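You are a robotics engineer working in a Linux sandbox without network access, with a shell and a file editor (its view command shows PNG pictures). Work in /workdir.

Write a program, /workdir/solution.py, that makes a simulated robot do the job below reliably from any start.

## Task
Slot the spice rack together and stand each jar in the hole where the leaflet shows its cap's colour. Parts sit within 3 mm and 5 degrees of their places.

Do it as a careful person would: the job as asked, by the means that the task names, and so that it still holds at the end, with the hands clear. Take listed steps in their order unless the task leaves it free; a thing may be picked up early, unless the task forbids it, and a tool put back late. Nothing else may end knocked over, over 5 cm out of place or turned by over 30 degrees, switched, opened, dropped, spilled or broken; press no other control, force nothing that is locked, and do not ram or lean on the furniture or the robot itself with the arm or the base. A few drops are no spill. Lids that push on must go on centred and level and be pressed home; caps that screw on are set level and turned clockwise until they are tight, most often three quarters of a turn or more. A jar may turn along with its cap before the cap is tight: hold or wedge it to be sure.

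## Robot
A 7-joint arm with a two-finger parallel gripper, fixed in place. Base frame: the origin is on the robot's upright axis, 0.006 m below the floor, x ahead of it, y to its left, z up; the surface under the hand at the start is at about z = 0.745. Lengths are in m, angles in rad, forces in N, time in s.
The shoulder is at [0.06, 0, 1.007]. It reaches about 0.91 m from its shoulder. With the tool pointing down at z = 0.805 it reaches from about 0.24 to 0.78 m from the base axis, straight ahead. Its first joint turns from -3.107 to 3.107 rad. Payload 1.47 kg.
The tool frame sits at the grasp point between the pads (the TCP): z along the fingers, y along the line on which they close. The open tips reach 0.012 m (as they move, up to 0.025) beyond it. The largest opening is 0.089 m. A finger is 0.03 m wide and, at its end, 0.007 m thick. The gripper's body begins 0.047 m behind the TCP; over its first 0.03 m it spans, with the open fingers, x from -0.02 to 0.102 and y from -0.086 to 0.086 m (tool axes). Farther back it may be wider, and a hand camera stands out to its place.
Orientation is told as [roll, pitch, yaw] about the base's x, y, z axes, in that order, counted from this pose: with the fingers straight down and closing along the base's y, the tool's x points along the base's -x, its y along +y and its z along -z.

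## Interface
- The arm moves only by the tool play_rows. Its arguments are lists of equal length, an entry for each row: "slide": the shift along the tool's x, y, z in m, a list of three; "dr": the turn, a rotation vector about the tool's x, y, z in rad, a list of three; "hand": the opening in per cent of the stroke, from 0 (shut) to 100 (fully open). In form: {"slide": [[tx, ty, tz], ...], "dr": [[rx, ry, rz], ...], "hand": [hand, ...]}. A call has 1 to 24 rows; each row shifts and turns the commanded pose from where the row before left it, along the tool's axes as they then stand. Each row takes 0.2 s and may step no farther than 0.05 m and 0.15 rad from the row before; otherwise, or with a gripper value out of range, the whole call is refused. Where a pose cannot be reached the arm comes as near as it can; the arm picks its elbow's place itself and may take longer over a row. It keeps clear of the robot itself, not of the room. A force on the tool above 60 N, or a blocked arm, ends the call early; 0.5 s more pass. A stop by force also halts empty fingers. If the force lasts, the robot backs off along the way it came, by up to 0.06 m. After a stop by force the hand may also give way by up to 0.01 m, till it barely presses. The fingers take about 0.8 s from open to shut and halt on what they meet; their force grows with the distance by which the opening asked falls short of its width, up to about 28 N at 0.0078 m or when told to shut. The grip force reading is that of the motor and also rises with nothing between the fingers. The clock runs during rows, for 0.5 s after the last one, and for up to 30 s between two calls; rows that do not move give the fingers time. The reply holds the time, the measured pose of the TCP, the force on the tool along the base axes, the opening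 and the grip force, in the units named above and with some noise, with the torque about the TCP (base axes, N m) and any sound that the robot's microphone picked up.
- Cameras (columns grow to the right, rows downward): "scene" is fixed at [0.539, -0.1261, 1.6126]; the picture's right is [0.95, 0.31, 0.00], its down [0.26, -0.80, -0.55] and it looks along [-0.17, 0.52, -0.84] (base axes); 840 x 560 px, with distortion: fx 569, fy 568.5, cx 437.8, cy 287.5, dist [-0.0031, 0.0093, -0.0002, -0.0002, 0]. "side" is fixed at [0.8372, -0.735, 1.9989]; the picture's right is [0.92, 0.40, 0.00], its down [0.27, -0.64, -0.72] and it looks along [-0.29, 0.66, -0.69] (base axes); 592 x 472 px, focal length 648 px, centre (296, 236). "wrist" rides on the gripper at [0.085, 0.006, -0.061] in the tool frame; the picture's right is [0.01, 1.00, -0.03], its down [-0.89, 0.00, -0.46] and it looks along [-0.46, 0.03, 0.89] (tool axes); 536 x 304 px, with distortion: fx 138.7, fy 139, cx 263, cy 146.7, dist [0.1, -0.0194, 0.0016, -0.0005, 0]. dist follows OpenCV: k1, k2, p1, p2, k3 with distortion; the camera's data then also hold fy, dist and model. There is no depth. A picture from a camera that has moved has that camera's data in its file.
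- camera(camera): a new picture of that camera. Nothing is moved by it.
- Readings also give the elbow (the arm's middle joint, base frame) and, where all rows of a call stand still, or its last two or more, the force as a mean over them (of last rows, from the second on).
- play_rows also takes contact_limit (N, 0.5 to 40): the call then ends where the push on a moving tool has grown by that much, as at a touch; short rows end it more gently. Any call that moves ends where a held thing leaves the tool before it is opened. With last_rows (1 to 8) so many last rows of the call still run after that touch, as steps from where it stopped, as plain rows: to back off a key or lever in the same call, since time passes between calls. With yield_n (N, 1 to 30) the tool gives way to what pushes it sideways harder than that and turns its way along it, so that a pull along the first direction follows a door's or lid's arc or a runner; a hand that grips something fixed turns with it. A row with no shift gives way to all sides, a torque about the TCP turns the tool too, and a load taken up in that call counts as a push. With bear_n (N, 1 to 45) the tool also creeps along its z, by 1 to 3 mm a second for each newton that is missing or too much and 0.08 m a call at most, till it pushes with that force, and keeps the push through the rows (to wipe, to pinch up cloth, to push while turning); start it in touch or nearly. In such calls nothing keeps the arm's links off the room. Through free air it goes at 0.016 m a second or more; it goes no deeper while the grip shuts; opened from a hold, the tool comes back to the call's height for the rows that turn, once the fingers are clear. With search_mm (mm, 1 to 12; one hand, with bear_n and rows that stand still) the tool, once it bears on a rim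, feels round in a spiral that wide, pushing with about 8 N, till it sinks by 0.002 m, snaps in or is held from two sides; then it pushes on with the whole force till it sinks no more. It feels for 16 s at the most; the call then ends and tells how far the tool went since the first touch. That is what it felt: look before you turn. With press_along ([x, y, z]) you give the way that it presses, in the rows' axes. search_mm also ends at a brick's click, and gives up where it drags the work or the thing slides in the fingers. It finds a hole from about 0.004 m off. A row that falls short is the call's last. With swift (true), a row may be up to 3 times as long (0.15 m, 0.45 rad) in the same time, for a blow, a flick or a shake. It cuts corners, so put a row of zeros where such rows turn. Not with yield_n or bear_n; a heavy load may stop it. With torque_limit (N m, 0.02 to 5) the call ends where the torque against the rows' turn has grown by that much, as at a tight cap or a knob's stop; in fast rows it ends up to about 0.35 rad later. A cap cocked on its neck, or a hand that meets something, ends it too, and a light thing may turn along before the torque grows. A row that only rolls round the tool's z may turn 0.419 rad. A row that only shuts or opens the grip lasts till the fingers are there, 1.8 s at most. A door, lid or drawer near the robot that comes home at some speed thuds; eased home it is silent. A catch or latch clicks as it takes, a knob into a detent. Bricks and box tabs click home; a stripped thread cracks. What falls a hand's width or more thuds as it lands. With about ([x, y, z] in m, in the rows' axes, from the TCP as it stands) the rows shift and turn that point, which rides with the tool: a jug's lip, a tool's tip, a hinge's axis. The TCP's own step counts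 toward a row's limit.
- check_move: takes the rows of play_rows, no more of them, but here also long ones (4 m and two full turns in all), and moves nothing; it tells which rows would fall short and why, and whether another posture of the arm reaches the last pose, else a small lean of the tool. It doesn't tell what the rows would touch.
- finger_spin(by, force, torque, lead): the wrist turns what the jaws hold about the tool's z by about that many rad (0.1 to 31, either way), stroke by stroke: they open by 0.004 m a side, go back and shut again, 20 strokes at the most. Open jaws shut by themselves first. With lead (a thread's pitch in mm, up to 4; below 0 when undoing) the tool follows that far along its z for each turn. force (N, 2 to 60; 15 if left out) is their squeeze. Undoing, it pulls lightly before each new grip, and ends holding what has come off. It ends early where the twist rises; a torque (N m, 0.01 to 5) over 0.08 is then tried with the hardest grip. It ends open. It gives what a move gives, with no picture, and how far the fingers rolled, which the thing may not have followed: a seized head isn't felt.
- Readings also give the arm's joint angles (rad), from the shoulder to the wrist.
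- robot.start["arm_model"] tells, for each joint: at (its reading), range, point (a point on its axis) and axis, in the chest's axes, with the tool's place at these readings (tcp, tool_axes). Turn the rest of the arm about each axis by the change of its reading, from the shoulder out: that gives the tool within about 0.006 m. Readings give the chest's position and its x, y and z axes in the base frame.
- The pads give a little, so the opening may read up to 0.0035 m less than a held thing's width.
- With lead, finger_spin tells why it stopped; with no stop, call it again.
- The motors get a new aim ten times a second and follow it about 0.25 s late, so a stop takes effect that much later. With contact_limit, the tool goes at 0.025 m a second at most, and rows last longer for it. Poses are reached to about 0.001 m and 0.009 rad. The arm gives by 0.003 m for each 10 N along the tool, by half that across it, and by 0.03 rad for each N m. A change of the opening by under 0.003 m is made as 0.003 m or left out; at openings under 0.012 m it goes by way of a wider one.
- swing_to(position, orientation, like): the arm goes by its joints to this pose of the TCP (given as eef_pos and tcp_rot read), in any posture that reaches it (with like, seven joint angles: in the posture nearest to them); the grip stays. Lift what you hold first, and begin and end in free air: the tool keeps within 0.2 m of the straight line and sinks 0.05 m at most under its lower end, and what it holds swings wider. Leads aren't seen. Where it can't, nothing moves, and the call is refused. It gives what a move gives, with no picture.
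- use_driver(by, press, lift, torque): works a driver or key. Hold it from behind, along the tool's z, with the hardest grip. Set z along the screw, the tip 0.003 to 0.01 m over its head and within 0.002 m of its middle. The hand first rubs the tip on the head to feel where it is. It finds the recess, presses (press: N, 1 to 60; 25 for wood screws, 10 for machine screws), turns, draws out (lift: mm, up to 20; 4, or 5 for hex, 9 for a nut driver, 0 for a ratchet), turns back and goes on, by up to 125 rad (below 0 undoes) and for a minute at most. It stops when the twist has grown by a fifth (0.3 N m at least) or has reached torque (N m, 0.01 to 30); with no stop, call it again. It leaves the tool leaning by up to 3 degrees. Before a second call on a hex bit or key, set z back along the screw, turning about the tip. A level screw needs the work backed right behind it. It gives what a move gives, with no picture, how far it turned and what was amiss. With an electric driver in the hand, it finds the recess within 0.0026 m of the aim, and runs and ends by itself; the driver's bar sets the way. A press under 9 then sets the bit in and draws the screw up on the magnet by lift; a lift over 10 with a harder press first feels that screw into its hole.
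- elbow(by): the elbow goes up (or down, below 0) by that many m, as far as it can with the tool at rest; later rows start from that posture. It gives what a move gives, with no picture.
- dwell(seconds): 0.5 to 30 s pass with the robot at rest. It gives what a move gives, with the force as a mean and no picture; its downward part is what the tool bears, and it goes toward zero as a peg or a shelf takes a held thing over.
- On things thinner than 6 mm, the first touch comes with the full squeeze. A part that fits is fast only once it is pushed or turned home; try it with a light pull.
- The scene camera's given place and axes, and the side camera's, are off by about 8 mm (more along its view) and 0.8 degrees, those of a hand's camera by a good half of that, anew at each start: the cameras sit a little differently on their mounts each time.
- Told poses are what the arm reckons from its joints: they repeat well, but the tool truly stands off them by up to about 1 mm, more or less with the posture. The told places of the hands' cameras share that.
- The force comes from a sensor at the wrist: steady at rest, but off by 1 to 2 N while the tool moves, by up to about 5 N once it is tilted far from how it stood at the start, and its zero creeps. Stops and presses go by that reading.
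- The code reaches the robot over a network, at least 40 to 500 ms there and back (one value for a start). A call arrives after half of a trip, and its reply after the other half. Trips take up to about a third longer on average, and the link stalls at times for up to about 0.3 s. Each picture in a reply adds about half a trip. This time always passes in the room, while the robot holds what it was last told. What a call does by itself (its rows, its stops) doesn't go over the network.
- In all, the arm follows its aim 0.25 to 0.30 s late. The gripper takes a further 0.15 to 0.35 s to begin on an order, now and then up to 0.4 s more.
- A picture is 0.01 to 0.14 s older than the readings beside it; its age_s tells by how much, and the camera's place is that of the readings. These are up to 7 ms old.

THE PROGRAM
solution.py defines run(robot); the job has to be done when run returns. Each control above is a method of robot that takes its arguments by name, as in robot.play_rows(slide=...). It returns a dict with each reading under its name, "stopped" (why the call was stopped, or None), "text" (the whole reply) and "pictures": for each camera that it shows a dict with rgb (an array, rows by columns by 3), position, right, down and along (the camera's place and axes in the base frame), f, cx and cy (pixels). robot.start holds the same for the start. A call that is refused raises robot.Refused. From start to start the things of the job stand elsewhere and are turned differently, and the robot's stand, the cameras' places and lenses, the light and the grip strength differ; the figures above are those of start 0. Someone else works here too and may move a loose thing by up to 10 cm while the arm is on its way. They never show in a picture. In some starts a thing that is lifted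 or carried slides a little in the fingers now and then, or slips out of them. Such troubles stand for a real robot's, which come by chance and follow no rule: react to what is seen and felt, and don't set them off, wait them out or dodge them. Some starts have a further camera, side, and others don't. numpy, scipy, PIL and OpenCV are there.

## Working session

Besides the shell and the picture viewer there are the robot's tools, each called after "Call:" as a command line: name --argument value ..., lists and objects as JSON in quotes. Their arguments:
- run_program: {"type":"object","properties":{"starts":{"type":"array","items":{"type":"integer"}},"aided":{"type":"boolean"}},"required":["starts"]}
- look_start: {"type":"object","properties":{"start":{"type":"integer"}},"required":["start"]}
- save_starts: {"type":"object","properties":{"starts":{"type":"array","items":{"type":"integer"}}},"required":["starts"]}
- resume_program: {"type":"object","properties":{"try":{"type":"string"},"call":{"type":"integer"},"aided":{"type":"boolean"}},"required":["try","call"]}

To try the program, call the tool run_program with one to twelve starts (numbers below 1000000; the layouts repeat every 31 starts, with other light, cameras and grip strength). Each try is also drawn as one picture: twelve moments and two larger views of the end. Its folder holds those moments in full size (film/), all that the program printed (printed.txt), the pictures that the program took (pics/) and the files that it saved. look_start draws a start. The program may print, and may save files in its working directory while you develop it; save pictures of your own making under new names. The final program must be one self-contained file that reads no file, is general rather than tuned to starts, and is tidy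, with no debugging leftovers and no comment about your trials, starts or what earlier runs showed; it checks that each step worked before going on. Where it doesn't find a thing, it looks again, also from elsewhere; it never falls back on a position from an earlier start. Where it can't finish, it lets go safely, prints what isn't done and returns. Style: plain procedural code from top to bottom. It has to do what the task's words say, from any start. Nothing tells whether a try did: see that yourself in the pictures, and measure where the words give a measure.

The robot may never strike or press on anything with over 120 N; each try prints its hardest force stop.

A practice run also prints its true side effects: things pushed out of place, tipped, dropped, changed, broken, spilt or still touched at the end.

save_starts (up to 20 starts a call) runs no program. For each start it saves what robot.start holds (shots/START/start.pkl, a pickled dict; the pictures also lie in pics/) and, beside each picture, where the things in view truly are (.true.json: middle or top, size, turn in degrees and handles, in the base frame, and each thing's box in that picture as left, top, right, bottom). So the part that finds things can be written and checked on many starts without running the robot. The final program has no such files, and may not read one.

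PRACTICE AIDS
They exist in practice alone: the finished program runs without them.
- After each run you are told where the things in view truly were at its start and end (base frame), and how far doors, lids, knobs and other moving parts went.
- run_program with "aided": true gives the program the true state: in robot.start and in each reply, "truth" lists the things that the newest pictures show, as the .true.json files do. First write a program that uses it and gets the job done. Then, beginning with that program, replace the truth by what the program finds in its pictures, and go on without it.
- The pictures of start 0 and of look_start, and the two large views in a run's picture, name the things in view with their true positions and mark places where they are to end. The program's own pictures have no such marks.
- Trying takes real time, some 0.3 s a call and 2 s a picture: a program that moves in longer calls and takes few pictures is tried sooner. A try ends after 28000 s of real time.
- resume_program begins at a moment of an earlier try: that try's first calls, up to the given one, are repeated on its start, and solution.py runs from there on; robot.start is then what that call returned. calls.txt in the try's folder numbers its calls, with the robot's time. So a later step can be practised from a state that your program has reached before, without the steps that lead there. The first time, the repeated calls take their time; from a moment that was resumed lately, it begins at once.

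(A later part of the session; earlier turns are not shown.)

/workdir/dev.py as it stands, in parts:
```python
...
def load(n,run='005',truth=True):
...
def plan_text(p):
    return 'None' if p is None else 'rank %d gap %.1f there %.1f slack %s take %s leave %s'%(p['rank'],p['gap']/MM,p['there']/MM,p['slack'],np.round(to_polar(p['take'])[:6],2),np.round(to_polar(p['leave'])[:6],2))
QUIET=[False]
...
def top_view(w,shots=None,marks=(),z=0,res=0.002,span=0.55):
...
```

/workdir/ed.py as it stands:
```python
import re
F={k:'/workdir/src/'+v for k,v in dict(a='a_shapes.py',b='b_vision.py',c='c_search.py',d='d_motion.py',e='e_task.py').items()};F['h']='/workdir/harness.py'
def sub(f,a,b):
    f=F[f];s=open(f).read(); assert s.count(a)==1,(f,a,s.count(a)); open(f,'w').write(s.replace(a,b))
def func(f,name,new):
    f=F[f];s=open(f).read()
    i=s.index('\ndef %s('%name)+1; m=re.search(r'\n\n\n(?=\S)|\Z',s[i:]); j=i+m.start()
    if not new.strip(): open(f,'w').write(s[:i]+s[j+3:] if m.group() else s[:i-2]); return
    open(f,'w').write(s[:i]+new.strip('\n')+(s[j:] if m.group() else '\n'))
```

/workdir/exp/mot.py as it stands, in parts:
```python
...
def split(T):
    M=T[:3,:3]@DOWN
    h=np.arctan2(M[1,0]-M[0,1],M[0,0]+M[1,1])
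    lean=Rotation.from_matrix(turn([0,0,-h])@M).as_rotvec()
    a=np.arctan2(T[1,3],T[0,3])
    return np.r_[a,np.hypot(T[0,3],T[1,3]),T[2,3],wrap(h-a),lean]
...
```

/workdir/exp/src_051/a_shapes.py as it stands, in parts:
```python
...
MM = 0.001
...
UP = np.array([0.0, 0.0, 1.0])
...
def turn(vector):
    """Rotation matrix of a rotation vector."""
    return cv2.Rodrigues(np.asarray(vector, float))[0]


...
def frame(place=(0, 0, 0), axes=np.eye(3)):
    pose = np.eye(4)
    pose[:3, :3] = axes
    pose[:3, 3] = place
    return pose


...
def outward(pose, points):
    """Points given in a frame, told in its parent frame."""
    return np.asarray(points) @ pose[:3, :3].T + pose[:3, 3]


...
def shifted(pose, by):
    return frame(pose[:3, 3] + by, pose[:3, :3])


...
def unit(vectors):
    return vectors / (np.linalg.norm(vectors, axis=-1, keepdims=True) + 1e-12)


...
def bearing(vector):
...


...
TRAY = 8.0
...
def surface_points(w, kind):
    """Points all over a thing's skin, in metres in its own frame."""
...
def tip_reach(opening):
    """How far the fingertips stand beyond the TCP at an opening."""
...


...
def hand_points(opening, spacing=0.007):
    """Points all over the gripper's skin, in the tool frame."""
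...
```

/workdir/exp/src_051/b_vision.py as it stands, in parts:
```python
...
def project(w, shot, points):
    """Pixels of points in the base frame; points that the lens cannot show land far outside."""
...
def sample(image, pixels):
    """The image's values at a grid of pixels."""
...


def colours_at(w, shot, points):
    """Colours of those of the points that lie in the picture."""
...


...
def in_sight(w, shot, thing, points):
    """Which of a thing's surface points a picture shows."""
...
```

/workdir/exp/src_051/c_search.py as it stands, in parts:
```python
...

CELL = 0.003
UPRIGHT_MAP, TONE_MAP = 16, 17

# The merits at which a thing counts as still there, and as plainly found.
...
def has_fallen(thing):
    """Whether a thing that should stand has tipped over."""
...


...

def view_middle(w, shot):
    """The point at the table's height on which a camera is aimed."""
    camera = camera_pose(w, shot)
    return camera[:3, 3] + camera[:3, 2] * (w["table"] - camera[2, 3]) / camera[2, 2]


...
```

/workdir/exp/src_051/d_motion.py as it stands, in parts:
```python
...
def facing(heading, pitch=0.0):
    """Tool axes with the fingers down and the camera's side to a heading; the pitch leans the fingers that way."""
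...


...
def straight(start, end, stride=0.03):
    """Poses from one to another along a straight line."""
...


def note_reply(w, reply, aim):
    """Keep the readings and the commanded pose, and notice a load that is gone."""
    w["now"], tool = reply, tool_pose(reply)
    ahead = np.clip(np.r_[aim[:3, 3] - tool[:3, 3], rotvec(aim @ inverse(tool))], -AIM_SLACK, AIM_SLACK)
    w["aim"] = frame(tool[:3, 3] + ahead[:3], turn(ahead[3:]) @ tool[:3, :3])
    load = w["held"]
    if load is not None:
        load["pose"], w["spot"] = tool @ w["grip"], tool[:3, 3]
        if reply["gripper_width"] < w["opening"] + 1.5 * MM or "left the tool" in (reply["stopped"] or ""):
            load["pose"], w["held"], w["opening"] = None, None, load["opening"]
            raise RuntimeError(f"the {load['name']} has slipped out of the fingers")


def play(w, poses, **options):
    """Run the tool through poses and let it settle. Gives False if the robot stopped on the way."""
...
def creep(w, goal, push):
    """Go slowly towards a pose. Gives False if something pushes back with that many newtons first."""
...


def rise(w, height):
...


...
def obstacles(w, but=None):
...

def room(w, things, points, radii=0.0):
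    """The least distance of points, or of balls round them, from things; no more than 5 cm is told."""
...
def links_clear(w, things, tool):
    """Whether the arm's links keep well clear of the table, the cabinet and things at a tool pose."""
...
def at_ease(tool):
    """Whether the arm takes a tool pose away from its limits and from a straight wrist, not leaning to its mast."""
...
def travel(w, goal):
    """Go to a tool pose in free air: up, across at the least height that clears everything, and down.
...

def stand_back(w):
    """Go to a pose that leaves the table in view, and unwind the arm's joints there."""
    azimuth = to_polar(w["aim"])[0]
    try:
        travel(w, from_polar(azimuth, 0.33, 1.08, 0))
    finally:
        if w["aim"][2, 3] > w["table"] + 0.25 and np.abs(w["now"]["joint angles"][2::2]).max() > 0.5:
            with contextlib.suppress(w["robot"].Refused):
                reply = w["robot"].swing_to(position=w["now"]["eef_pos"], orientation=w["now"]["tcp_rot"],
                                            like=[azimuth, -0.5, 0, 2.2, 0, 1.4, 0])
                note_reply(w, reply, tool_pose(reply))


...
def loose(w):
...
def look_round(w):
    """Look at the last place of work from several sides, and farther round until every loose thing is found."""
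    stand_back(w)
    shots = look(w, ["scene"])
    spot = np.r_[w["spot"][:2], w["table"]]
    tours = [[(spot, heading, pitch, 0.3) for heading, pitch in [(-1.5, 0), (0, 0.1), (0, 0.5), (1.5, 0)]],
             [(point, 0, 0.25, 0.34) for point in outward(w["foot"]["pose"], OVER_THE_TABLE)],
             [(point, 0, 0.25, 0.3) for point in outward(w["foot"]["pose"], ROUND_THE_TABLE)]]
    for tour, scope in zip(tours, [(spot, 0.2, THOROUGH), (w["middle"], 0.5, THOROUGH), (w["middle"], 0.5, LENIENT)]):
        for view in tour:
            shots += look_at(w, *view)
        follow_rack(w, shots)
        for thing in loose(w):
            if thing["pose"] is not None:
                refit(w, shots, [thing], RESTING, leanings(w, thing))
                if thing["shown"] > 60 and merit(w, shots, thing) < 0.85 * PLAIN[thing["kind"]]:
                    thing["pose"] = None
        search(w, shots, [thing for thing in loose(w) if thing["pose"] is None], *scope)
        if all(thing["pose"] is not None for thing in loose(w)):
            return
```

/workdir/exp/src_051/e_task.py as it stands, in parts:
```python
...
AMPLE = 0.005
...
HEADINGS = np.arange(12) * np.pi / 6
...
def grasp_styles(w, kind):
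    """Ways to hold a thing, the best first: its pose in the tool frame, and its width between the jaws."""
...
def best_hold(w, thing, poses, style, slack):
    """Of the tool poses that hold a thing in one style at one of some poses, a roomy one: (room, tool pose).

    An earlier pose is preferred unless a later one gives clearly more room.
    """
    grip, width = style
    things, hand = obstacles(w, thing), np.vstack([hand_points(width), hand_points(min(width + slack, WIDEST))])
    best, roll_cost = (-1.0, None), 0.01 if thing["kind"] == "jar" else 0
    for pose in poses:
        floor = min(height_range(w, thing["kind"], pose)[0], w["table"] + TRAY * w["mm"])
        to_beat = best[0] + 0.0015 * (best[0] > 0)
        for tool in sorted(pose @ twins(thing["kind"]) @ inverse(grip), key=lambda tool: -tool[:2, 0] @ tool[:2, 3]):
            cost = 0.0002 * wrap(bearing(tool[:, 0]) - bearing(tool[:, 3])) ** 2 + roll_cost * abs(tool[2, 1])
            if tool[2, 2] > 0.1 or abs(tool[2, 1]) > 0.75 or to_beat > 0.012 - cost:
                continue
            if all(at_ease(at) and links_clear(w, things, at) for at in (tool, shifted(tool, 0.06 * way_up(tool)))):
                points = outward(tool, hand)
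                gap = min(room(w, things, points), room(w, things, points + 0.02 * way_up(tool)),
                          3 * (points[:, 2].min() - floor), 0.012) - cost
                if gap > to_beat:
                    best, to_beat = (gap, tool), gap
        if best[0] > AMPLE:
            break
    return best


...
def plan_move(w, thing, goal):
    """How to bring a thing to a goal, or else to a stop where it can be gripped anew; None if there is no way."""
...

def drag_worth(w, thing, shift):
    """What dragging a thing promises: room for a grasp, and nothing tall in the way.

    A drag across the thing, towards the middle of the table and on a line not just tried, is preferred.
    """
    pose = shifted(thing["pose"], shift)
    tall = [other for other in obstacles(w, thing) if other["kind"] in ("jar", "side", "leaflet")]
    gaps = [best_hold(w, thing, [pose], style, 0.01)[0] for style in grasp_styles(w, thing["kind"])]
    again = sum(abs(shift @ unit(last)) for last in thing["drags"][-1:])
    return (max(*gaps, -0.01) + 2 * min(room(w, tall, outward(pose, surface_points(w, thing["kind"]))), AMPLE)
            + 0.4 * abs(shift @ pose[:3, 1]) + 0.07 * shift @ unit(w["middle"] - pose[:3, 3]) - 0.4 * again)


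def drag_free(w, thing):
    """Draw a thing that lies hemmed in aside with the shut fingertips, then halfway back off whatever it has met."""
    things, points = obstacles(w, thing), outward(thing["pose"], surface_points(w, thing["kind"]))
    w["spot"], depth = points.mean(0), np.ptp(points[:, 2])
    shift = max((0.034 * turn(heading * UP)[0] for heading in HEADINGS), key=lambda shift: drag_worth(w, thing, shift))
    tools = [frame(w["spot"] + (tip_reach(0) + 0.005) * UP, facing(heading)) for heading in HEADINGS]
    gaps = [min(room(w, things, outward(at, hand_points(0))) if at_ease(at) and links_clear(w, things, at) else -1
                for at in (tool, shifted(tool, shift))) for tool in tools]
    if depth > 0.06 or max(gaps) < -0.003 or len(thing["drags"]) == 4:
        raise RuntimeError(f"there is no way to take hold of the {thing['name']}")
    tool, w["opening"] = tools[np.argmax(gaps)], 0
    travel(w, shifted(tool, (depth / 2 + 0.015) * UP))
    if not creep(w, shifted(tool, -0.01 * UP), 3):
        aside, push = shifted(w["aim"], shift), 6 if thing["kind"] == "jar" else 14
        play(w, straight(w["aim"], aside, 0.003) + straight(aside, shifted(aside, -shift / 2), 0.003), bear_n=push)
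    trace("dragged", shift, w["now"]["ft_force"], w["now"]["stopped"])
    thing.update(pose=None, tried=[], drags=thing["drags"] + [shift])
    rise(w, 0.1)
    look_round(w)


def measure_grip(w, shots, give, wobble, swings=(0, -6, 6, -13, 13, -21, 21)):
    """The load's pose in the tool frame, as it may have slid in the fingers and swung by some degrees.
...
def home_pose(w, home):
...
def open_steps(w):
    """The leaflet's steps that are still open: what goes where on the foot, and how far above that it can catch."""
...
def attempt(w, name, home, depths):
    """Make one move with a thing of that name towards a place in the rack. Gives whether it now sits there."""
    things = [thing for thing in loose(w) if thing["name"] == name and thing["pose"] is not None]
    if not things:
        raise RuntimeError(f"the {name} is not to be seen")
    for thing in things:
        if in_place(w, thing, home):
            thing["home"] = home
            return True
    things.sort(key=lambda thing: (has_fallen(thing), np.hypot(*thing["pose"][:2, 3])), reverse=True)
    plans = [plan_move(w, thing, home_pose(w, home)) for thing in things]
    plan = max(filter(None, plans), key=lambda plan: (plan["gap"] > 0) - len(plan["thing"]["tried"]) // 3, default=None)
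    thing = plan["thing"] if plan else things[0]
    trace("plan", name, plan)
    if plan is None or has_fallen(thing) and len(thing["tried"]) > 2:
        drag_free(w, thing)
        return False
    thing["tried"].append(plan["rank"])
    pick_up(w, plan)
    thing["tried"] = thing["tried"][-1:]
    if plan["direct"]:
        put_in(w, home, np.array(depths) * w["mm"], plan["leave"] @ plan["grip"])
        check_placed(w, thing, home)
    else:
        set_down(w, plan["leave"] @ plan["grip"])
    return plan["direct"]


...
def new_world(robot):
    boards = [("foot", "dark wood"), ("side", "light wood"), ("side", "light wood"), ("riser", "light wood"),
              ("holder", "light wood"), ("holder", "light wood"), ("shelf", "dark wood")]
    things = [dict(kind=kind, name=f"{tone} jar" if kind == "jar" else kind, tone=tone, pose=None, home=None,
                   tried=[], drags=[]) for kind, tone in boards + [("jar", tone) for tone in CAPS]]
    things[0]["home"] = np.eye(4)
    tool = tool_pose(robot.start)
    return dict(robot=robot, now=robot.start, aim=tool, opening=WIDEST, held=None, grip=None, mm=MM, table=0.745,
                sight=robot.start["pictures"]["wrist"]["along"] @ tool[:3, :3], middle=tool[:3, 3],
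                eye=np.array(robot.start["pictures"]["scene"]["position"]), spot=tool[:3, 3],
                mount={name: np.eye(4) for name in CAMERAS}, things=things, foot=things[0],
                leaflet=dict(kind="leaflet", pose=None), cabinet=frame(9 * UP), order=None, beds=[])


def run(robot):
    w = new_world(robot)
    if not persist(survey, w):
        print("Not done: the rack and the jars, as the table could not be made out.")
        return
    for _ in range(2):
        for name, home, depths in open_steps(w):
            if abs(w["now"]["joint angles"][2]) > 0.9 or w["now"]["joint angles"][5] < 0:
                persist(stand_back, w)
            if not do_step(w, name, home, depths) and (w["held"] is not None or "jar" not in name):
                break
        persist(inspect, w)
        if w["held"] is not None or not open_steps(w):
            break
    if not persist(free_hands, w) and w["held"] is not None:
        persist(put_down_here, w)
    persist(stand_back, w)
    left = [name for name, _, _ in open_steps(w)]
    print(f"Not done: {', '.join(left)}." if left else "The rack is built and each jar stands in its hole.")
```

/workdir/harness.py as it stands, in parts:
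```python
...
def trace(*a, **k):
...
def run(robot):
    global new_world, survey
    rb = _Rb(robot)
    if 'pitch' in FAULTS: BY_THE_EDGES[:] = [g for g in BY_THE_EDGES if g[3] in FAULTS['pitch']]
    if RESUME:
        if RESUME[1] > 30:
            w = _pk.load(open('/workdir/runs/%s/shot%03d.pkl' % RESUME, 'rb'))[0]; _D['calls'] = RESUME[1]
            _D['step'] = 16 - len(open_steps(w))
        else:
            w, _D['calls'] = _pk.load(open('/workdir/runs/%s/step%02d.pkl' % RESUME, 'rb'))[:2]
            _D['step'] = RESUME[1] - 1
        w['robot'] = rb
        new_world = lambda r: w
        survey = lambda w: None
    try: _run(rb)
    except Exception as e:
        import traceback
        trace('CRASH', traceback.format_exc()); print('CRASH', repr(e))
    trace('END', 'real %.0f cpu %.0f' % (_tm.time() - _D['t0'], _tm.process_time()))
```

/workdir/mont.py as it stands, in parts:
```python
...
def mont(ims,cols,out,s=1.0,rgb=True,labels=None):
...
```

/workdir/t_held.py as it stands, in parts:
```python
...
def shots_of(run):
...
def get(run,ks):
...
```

View /workdir/v/a.png

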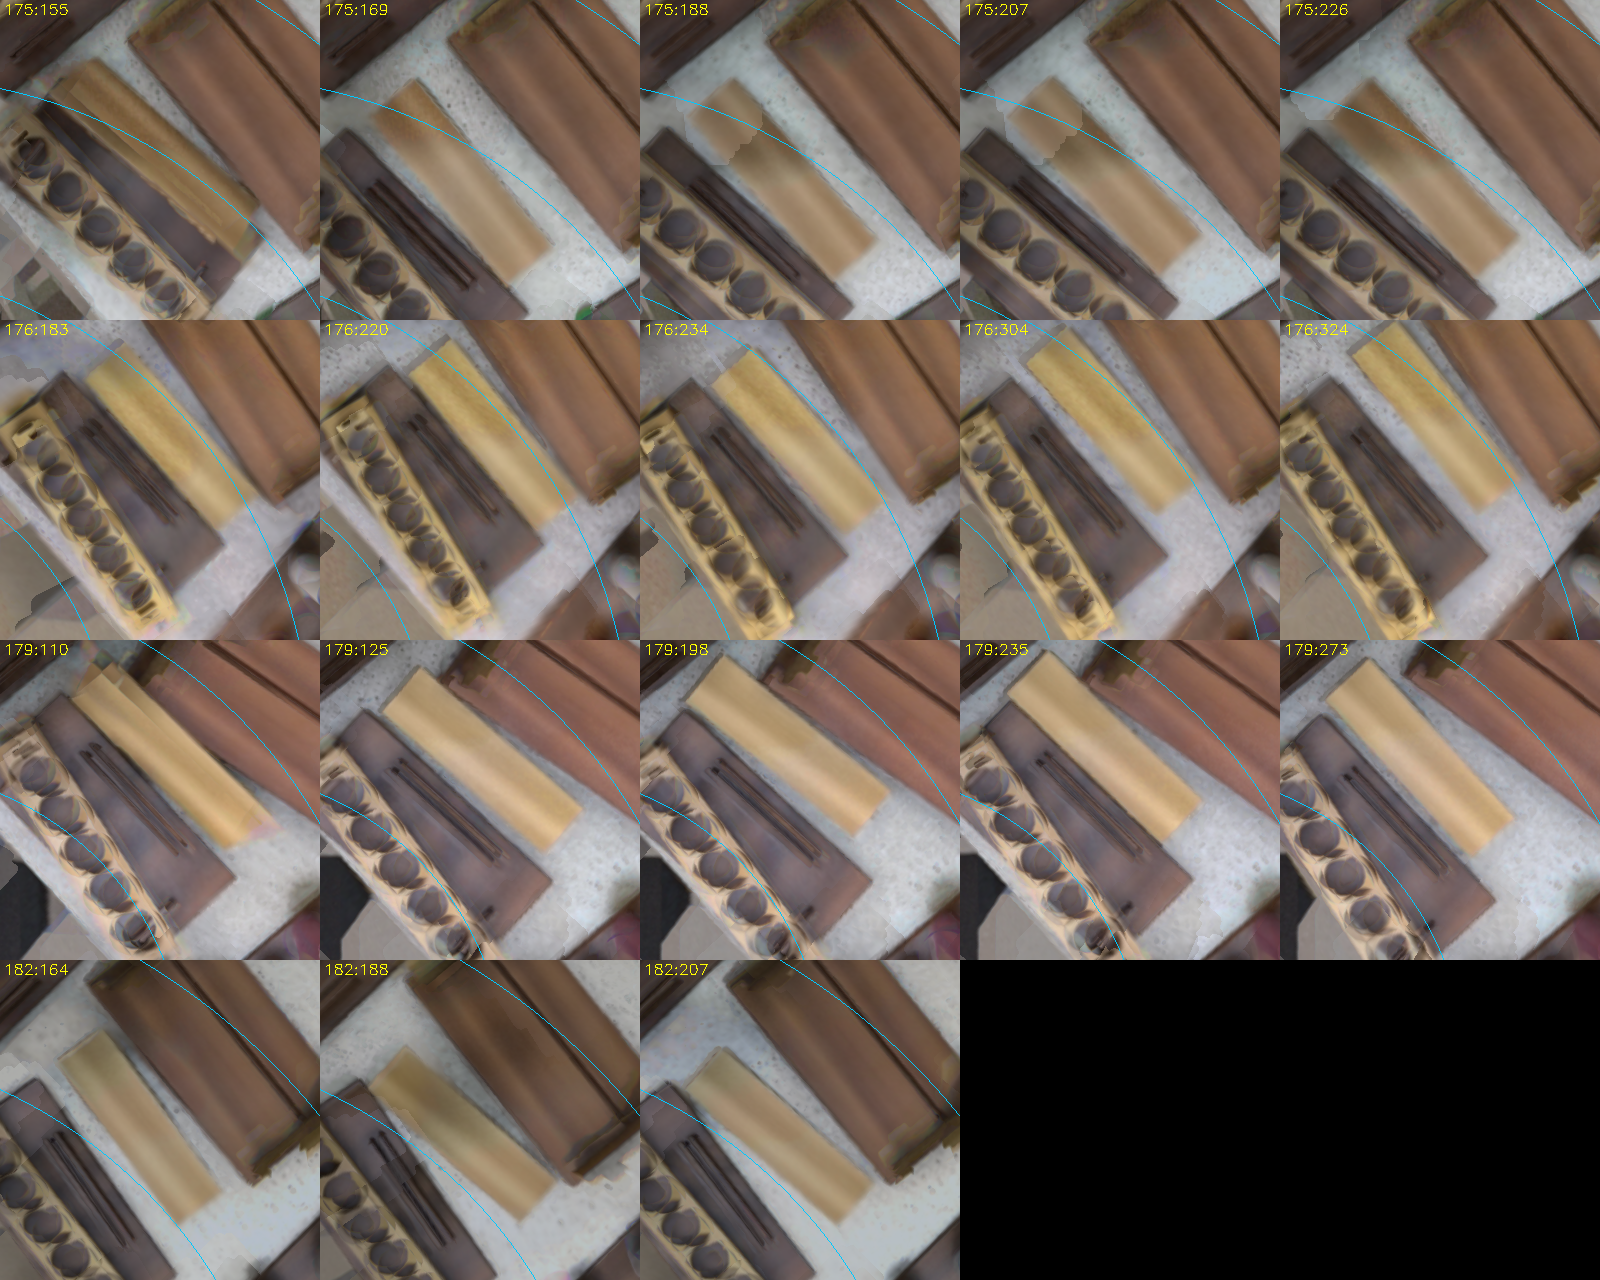

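```bash
cd /workdir && sed -n 1,70p dev.py && cp -r src exp/src_051
```

```text
import pickle,json,glob,time,sys
for f in sorted(glob.glob('/workdir/src/*.py')): exec(compile(open(f).read(),f,'exec'))
from mont import mont
np.set_printoptions(suppress=True,linewidth=170,precision=3)
KIND={'spice rack foot':'foot','stepped side':'side','jar holder':'holder','riser board':'riser','step shelf':'shelf'}
class Rb: pass
def true_pose(t):
    k=KIND.get(t['name'],'jar');Z=turn([0,0,t['yaw']*DEG])
    R=Z
    if k=='side':R=Z@turn([0,0,np.pi/2])@ON_EDGE
    if k=='riser' or (k=='jar' and t['tilt']>45):R=Z@ON_EDGE
    return k,frame(t['centre'],R)
def world(st):
    rb=Rb();rb.start=st
    return dict(robot=rb,now=st,held=None,mm=MM,things=[],mount=dict(scene=np.eye(4),wrist=np.eye(4)),middle=np.array([0.4,0.38,0.74]),table=0.74,leaflet=None)
def load(n,run='005',truth=True):
    st,L=pickle.load(open(f'/workdir/runs/{run}_start{n}/log.pkl','rb'))
    w=world(st)
    T=list(st['truth'])
    for l in L:
        for t in l['truth'] or []:
            if 'jar' in t['name'] and t['name'] not in [u['name'] for u in T]: T.append(t)
    w['middle']=np.array(T[0]['centre'])
    w['table']=T[0]['foot_top_z'][0]
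    if truth:
        w['things']=[dict(zip(('kind','pose'),true_pose(t)),name=t['name']) for t in T]
        w['mm']=T[0]['size'][0]/270
    shots=[]
    for l in L:
        w['now']=l['now'];shots.append(make_shot(w,l['name'],l['pic']))
    return w,shots,T
def draw(w,shot,things=None,s=2,box=None):
    im=np.clip(shot['image']*170,0,255).astype(np.uint8)
    im=cv2.resize(im,None,fx=s,fy=s,interpolation=cv2.INTER_CUBIC)
    for t in things or w['things']:
        if t['pose'] is None: continue
        e=visible_edges(w,shot,t)
        if len(e[0])<3:continue
        P,r,m,q=measure_edges(w,shot,t,e,0.001)
        for uv,mi,qi in zip(project(w,shot,P),m,q):
            cv2.circle(im,tuple(np.round((uv+0.5)*s-0.5).astype(int)),1,(0,255,0) if abs(mi)<1 and qi>0.3 else (255,0,0),-1)
    if box: im=im[int(box[1]*s):int(box[3]*s),int(box[0]*s):int(box[2]*s)]
    return im

def trace(*a): print(*a)
NAMES=dict(paprika='red',chilli='orange',turmeric='yellow',basil='green',ginger='teal',salt='blue',sumac='purple',garlic='pink',cumin='brown',pepper='black')
def kit():
    return [dict(kind=k,tone=t,name=k,pose=None) for k,t in [('foot','dark wood'),('holder','light wood'),('holder','light wood'),('riser','light wood'),('side','light wood'),('side','light wood'),('shelf','dark wood')]]+[dict(kind='jar',tone=c,name=c,pose=None) for c in CAPS]
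def compare(w,T):
    s=''
    for t in w['things']:
        if t['pose'] is None: s+=' %s:NONE'%t['name'];continue
        c=[true_pose(u)[1] for u in T if true_pose(u)[0]==t['kind'] and (t['kind']!='jar' or NAMES[u['name'].split()[0]]==t['tone'])]
        if not c: s+=' %s:?'%t['name'];continue
        p=min(c,key=lambda p:apart(p,t['pose']));ax=2 if t['kind']=='jar' else 0
        d=p[:3,ax]@t['pose'][:3,ax]
        if t['kind'] in('holder','shelf','riser'):d=abs(d)
        s+=' %s:%.1f/%.0f'%(t['name'][:3],apart(p,t['pose'])*1000,np.arccos(np.clip(d,-1,1))/DEG)
    return s
def plan_text(p):
    return 'None' if p is None else 'rank %d gap %.1f there %.1f slack %s take %s leave %s'%(p['rank'],p['gap']/MM,p['there']/MM,p['slack'],np.round(to_polar(p['take'])[:6],2),np.round(to_polar(p['leave'])[:6],2))
QUIET=[False]
def trace(*a,**k):
    if a[0]=='note': a[1].update(k); return
    if not QUIET[0]: print(*a)
def step_world(run,k):
    w=pickle.load(open(f'/workdir/runs/{run}/step{k:02d}.pkl','rb'))[0]
    if 'beds' not in w: w['beds']=beds(pickle.load(open(f'/workdir/runs/{run}/step01.pkl','rb'))[0])
    return w
import os
```

```bash
cd /workdir && cat > /tmp/e.py <<'EOF'
import sys; sys.path.insert(0,'/workdir')
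from ed import *
sub('c','''def view_middle(w, shot):''','''def map_trays(w, shots, middle):
    """Map the distance to the low, dark trays on the pale table round a point."""
    corner = np.r_[middle[:2] - 120 * TRAY_CELL, w["table"] + TRAY * w["mm"]]
    points = corner + np.argwhere(np.ones((240, 240, 1))) * TRAY_CELL
    votes = np.zeros(len(points))
    for shot in shots:
        seen = in_sight(w, shot, w["foot"], points)
        votes[seen] += np.clip(0.58 - colours_at(w, shot, points[seen]).min(1), -0.2, 0.1)
    dark = ndimage.binary_opening(votes.reshape(240, 240) > 0, iterations=3)
    field = ndimage.distance_transform_edt(~dark) - ndimage.distance_transform_edt(dark)
    w["trays"] = corner, (field - 0.5 * np.sign(field)) * TRAY_CELL


def off_trays(w, points):
    """How far those of the points that are lower than the trays stay beside them."""
    corner, field = w["trays"]
    cells = (points[points[:, 2] < corner[2] - MM] - corner)[:, :2] / TRAY_CELL
    return ndimage.map_coordinates(field, cells.T, order=1, cval=1).min(initial=1)


def view_middle(w, shot):''')
sub('c','CELL = 0.003\n','CELL = 0.003\nTRAY_CELL = 0.002\n')
EOF
python3 /tmp/e.py
cat > t_trays.py <<'EOF'
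from t_held import *
ims=[];L=[]
for a in sys.argv[1:]:
    run,k=a.split(':');k=int(k)
    ks=[j for j in shots_of(run) if j<=k][-5:];nx=[j for j in shots_of(run) if j>k][0]
    w,S=get(run,ks);w2=pickle.load(open(f'runs/{run}/shot{nx:03d}.pkl','rb'))[0]
    w['things']=w2['things'];w['foot']=w2['foot']
    t=time.time();map_trays(w,S,w['spot']);print(time.time()-t)
    w['middle']=w['spot'];w['things']=[];w['leaflet']['pose']=None
    im=top_view(w,S,z=0.008,res=0.001,span=0.2)
    line=np.arange(-0.2,0.2,0.001);g=np.stack(np.meshgrid(line,-line),-1)+w['spot'][:2]
    c,f=w['trays'];d=ndimage.map_coordinates(f,np.moveaxis((g-c[:2])/TRAY_CELL,-1,0),order=1)
    im[np.abs(d)<0.0006]=(0,255,0)
    ims.append(im);L.append(a[9:])
mont(ims,4,'v/a.png',labels=L)
EOF
python3 t_trays.py 051_start175:169 051_start175:243 051_start176:183 051_start176:304 051_start179:125 051_start179:198 051_start182:188 051_start176:57 051_start175:107 051_start182:106 051_start176:124 051_start176:393
```

```text
1.1257917881011963
1.0573551654815674
1.0834572315216064
1.074190616607666
0.996598482131958
0.9592177867889404
0.9578449726104736
1.0002355575561523
1.0750396251678467
1.0841073989868164
1.0366733074188232
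1.071455955505371
```

View /workdir/v/a.png

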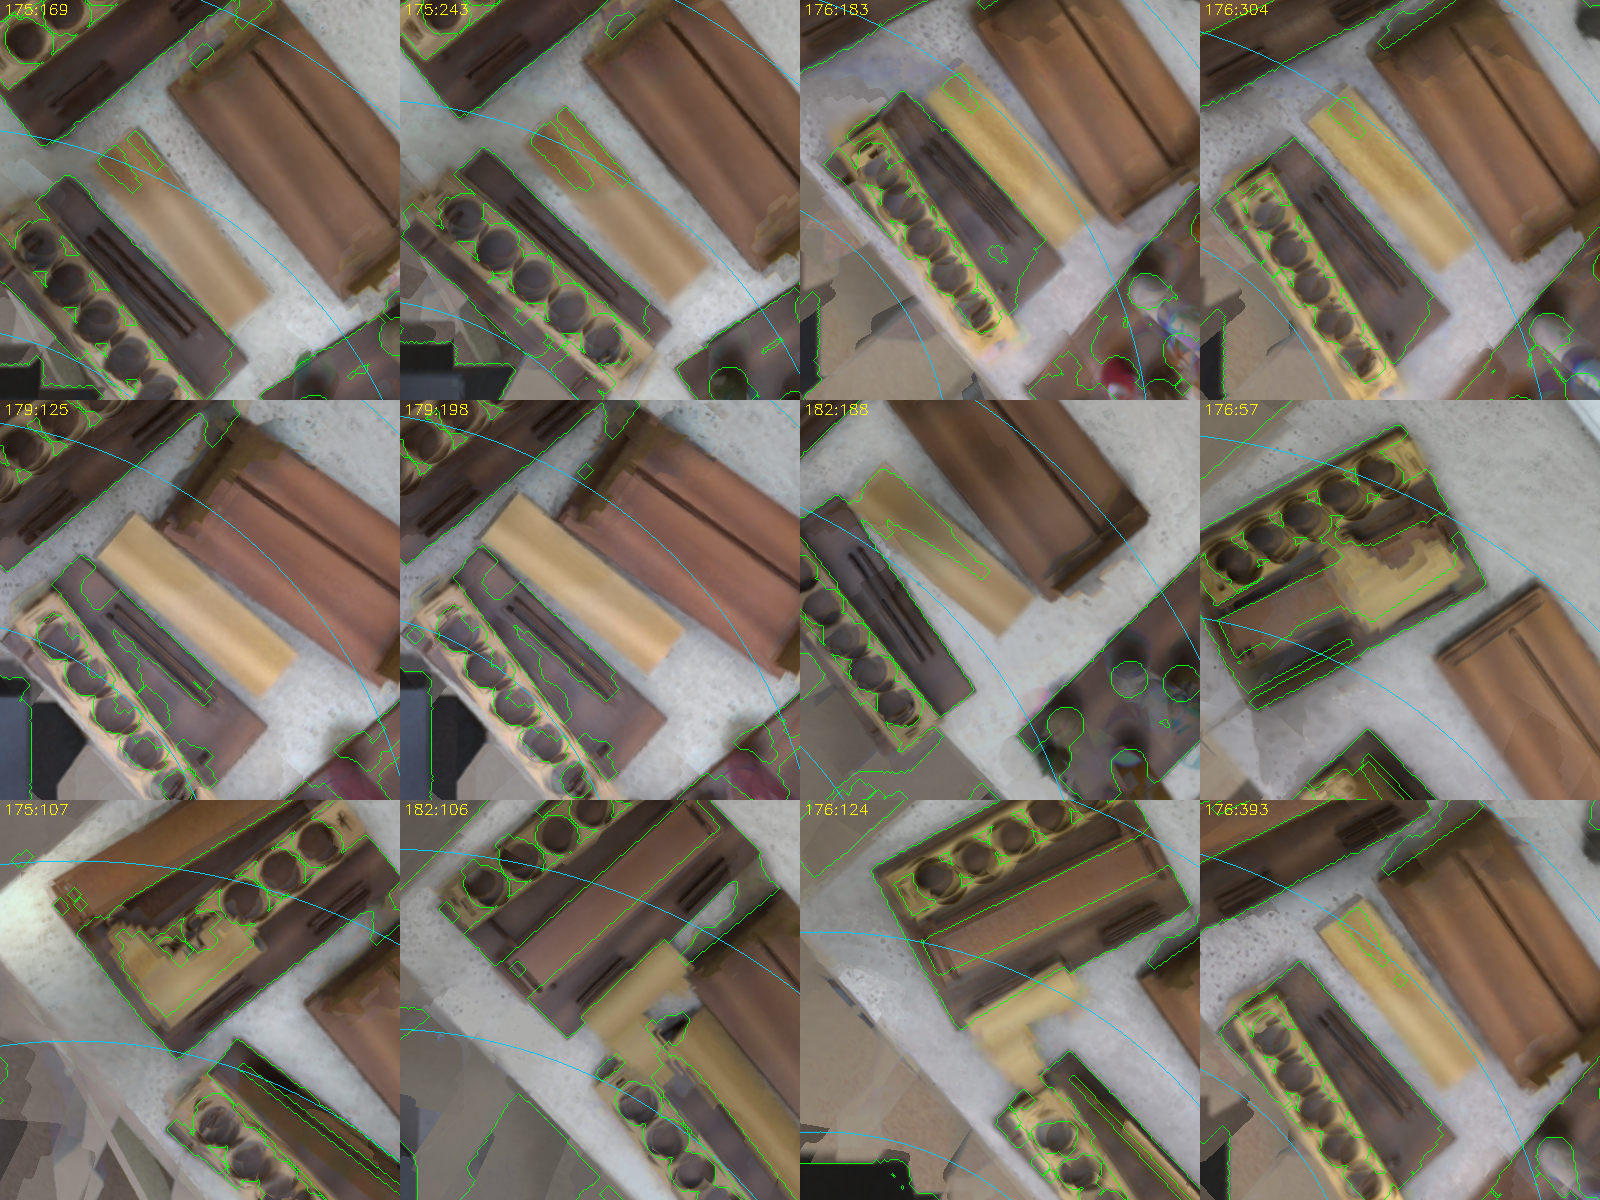

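```bash
cd /workdir && grep -c "def map_trays" src/c_search.py && cat > /tmp/e.py <<'EOF'
import sys; sys.path.insert(0,'/workdir')
from ed import *
func('c','map_trays','''
def map_trays(w, shots, middle):
    """Map the distance to the low trays round a point; they are much darker than the table beside them."""
    corner = np.r_[middle[:2] - 120 * TRAY_CELL, w["table"] + TRAY * w["mm"]]
    grid = corner + np.argwhere(np.ones((240, 240, 1))).reshape(240, 240, 3) * TRAY_CELL - TRAY / 2 * w["mm"] * UP
    votes = 0
    for shot in shots:
        seen = in_sight(w, shot, w["foot"], grid.reshape(-1, 3)).reshape(240, 240)
        paleness = seen * sample(shot["image"], project(w, shot, grid)).min(2)
        table = np.maximum(ndimage.maximum_filter(ndimage.uniform_filter(paleness, 5), 45), 0.8)
        votes = votes + seen * np.clip(0.65 - paleness / table, -0.15, 0.15)
    dark = ndimage.binary_opening(votes > 0, iterations=3)
    field = ndimage.distance_transform_edt(~dark) - ndimage.distance_transform_edt(dark)
    w["trays"] = corner, (field - 0.5 * np.sign(field)) * TRAY_CELL
''')
EOF
python3 /tmp/e.py; python3 t_trays.py 051_start175:169 051_start175:243 051_start176:183 051_start176:304 051_start179:125 051_start179:198 051_start182:188 051_start176:57 051_start175:107 051_start182:106 051_start176:124 051_start176:393 | tail -1
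```

```text
1
1.14451265335083
```

View /workdir/v/a.png

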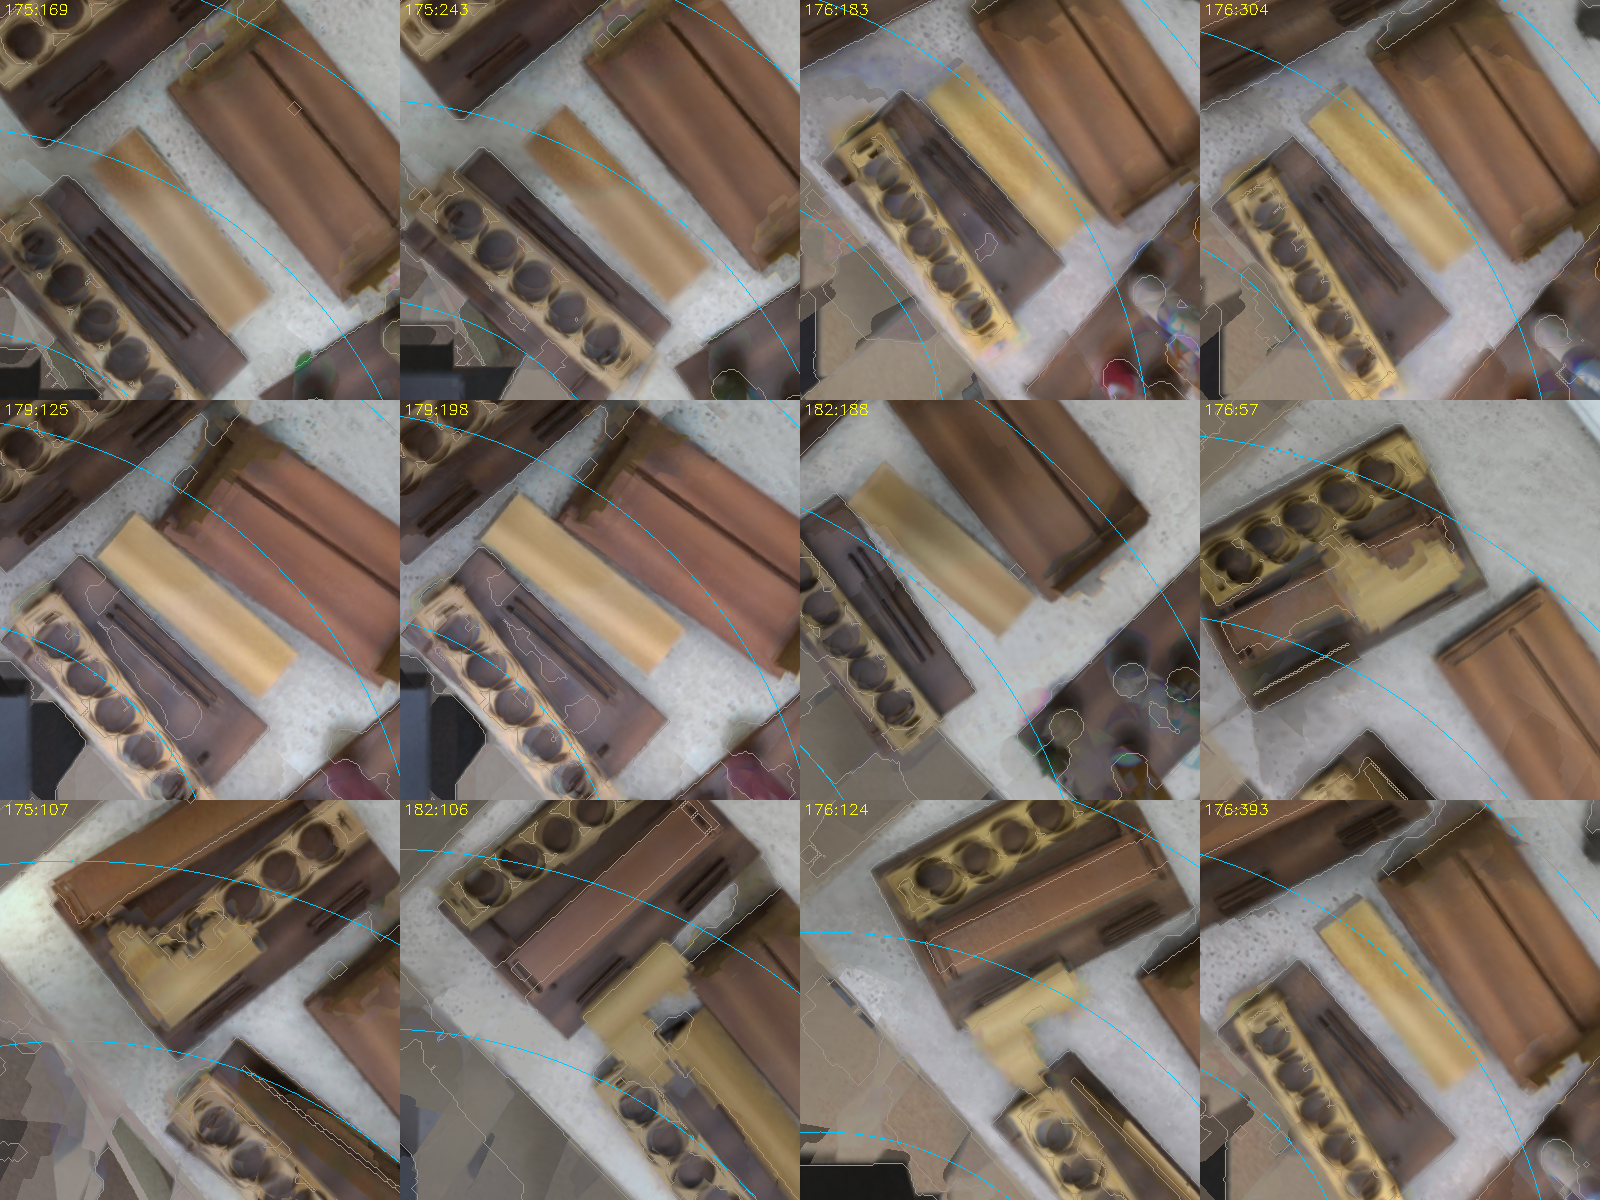

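```bash
cd /workdir && cat > /tmp/e.py <<'EOF'
import sys; sys.path.insert(0,'/workdir')
from ed import *
sub('c','0.65 - paleness','0.68 - paleness')
sub('c','points[:, 2] < corner[2] - MM]','points[:, 2] < corner[2] + MM]')
sub('c','''w["table"] + TRAY * w["mm"]]
    grid = corner + np.argwhere(np.ones((240, 240, 1))).reshape(240, 240, 3) * TRAY_CELL - TRAY / 2 * w["mm"] * UP
''','''w["table"] + TRAY / 2 * w["mm"]]
    grid = corner + np.argwhere(np.ones((240, 240, 1))).reshape(240, 240, 3) * TRAY_CELL
''')
sub('d','''        if all(thing["pose"] is not None for thing in loose(w)):
            return
''','''        if all(thing["pose"] is not None for thing in loose(w)):
            break
    map_trays(w, shots[:5], spot)
''')
sub('d','''def stand_back(w):''','''def is_wound_up(w, twist):
    """Whether the upper arm has twisted by more than so many radians, or the wrist has flipped."""
    return abs(w["now"]["joint angles"][2]) > twist or w["now"]["joint angles"][5] < 0


def stand_back(w):''')
sub('e','''            if abs(w["now"]["joint angles"][2]) > 0.9 or w["now"]["joint angles"][5] < 0:
''','''            if is_wound_up(w, 0.9):
''')
sub('e','''    if load is not None:
        poses = [pose for stop''','''    if load is not None:
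        if is_wound_up(w, 1.4):
            stand_back(w)
        poses = [pose for stop''')
sub('e','''                          3 * (points[:, 2].min() - floor), 0.012) - cost''','''                          off_trays(w, points), 3 * (points[:, 2].min() - floor), 0.012) - cost''')
sub('e','order=None, beds=[])','order=None, beds=[],\n                trays=(np.zeros(3), np.ones((2, 2))))')
func('e','drag_worth','''
def room_to_grip(w, thing, shift):
    """The most room that the opened fingers would have round a thing after a shift."""
    pose = shifted(thing["pose"], shift)
    return max(-0.012, *[best_hold(w, thing, [pose], style, 0.016)[0] for style in grasp_styles(w, thing["kind"])])


def plan_drag(w, thing):
    """The shifts through which to drag a thing that lies hemmed in.

    If there is a free way to a place with more room, it goes there. Otherwise it goes aside and halfway back off
    whatever it has met: best across itself, towards the table's middle, clear of tall things and on a new line.
    """
    pose, things = thing["pose"], obstacles(w, thing)
    skin = outward(pose, surface_points(w, thing["kind"]))
    ways = [turn((bearing(pose[:, 0]) + heading) * UP)[:, 0] for heading in HEADINGS]
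    free = [length * way for way in ways for length in (0, 0.008, 0.015, 0.025, 0.045)
            if all(min(room(w, things, at), off_trays(w, at)) > -0.002
                   for at in (skin + length * way, skin + length / 2 * way))]
    gains = [room_to_grip(w, thing, shift) - 0.03 * np.linalg.norm(shift) for shift in free]
    if max(gains, default=-1) > max(room_to_grip(w, thing, 0 * UP) + 0.001, -0.0035):
        return [free[np.argmax(gains)]]
    tall = [other for other in things if other["kind"] in ("jar", "side", "leaflet")]
    shifts = 0.034 * np.array(ways)
    worths = [room_to_grip(w, thing, shift) + 2 * min(room(w, tall, skin + shift), AMPLE)
              + 0.4 * abs(shift @ pose[:3, 1]) + 0.07 * shift @ unit(w["middle"] - pose[:3, 3])
              - 0.4 * sum(abs(shift @ unit(last)) for last in thing["drags"][-1:]) for shift in shifts]
    return [share * shifts[np.argmax(worths)] for share in (1, 0.5)]
'''.replace('(0, 0.008,','(0.008,'))
func('e','drag_free','''
def drag_free(w, thing):
    """Draw a thing that lies hemmed in aside with the shut fingertips."""
    things, points = obstacles(w, thing), outward(thing["pose"], surface_points(w, thing["kind"]))
    w["spot"], depth = points.mean(0), np.ptp(points[:, 2])
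    shifts = [0 * UP] + plan_drag(w, thing)
    tools = [frame(w["spot"] + (tip_reach(0) + 0.005) * UP, facing(heading)) for heading in HEADINGS]
    gaps = [min(room(w, things, outward(at, hand_points(0))) if at_ease(at) and links_clear(w, things, at) else -1
                for at in (tool, shifted(tool, shifts[1]))) for tool in tools]
    if depth > 0.06 or max(gaps) < -0.003 or len(thing["drags"]) == 6:
        raise RuntimeError(f"there is no way to take hold of the {thing['name']}")
    tool, w["opening"] = tools[np.argmax(gaps)], 0
    travel(w, shifted(tool, (depth / 2 + 0.015) * UP))
    if not creep(w, shifted(tool, -0.01 * UP), 3):
        stops = [shifted(w["aim"], shift) for shift in shifts]
        strokes = [pose for a, b in zip(stops, stops[1:]) for pose in straight(a, b, 0.002)]
        play(w, stops[:1] * 4 + strokes, bear_n=6 if thing["kind"] == "jar" else 10)
    trace("dragged", shifts[1], w["now"]["ft_force"], len(shifts) - 1, w["now"]["stopped"])
    thing.update(pose=None, tried=[], drags=thing["drags"] + [shifts[1]])
    rise(w, 0.1)
    look_round(w)
''')
sub('e','''has_fallen(thing) and len(thing["tried"]) > 2:''','''has_fallen(thing) and len(thing["tried"]) > 2 * (plan["gap"] > 0):''')
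sub('h','''        w['robot'] = rb
''','''        w['robot'] = rb; w.setdefault('trays', (np.zeros(3), np.ones((2, 2))))
''')
EOF
python3 /tmp/e.py
cat > t_trays2.py <<'EOF'
from t_held import *
QUIET[0]=True
for a in sys.argv[1:]:
    run,k=a.split(':');k=int(k)
    ks=[j for j in shots_of(run) if j<=k][-5:];nx=[j for j in shots_of(run) if j>k][0]
    w,S=get(run,ks);w2=pickle.load(open(f'runs/{run}/shot{nx:03d}.pkl','rb'))[0]
    w['things']=w2['things'];w['foot']=w2['foot']
    map_trays(w,S,w['spot'])
    for t in loose(w):
        if t['pose'] is not None and has_fallen(t):
            home=[h for n,h,_ in open_steps(w) if n==t['name']][0]
            t['tried']=[];t0=time.time();p=plan_move(w,t,home_pose(w,home));t1=time.time();d=plan_drag(w,t)
            print(a,t['name'],plan_text(p)[:40],'| room %.1f'%(room_to_grip(w,t,0*UP)/MM),'drag',np.round(np.array(d)@t['pose'][:3,:2]/MM).tolist(),'-> %.1f'%(room_to_grip(w,t,d[-1])/MM),'%.0f %.0f s'%(t1-t0,time.time()-t1),flush=True)
EOF
python3 t_trays2.py 051_start175:169 051_start175:243 051_start176:183 051_start176:304 051_start179:125 051_start179:198 > /tmp/a.txt & python3 t_trays2.py 051_start182:188 051_start176:57 051_start175:107 051_start182:106 051_start176:124 051_start176:393 051_start182:164 051_start179:311; wait; cat /tmp/a.txt
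```

```text
051_start182:188 riser rank 14 gap -0.7 there 2.8 slack 0.008 t | room 1.3 drag [[-29.0, 17.0], [-15.0, 8.0]] -> -0.2 30 4 s
051_start176:57 side rank 23 gap 0.2 there 11.1 slack 0.008 t | room 0.8 drag [[0.0, -45.0]] -> 4.1 51 8 s
051_start175:107 side rank 15 gap 1.8 there 11.5 slack 0.008 t | room 1.8 drag [[39.0, 23.0]] -> 9.2 0 8 s
051_start182:106 side rank 25 gap 4.0 there 0.8 slack 0.008 ta | room 4.0 drag [[-0.0, -44.0]] -> 11.7 15 5 s
051_start182:106 riser None | room -12.0 drag [[-0.0, -30.0], [-0.0, -15.0]] -> -12.0 35 4 s
051_start176:124 side rank 20 gap 5.5 there 0.6 slack 0.008 ta | room 12.0 drag [[-0.0, 34.0], [-0.0, 17.0]] -> 12.0 24 8 s
051_start176:393 riser rank 12 gap 1.9 there 11.9 slack 0.008 t | room -2.0 drag [[7.0, 4.0]] -> 2.5 30 6 s
051_start182:164 riser rank 12 gap 1.8 there 11.1 slack 0.008 t | room 1.8 drag [[34.0, -0.0], [17.0, -0.0]] -> 1.8 28 9 s
051_start179:311 riser rank 12 gap -1.5 there 11.2 slack 0.008  | room -4.7 drag [[29.0, 17.0], [15.0, 8.0]] -> 2.0 31 5 s
051_start175:169 riser rank 13 gap 1.6 there 11.9 slack 0.008 t | room 2.0 drag [[29.0, 17.0], [15.0, 8.0]] -> 2.2 32 9 s
051_start175:243 riser rank 14 gap 2.5 there 3.2 slack 0.008 ta | room 2.5 drag [[-0.0, -34.0], [-0.0, -17.0]] -> -0.6 32 11 s
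051_start176:183 riser None | room -12.0 drag [[-17.0, 29.0], [-8.0, 15.0]] -> -4.6 29 6 s
051_start176:304 riser rank 12 gap 2.0 there 11.9 slack 0.008 t | room 1.2 drag [[-0.0, -34.0], [-0.0, -17.0]] -> -2.5 30 10 s
051_start179:125 riser rank 12 gap -1.5 there 11.2 slack 0.008  | room -4.5 drag [[-34.0, -0.0], [-17.0, -0.0]] -> -4.2 31 6 s
051_start179:198 riser None | room -5.3 drag [[0.0, -34.0], [0.0, -17.0]] -> 3.5 33 6 s
```

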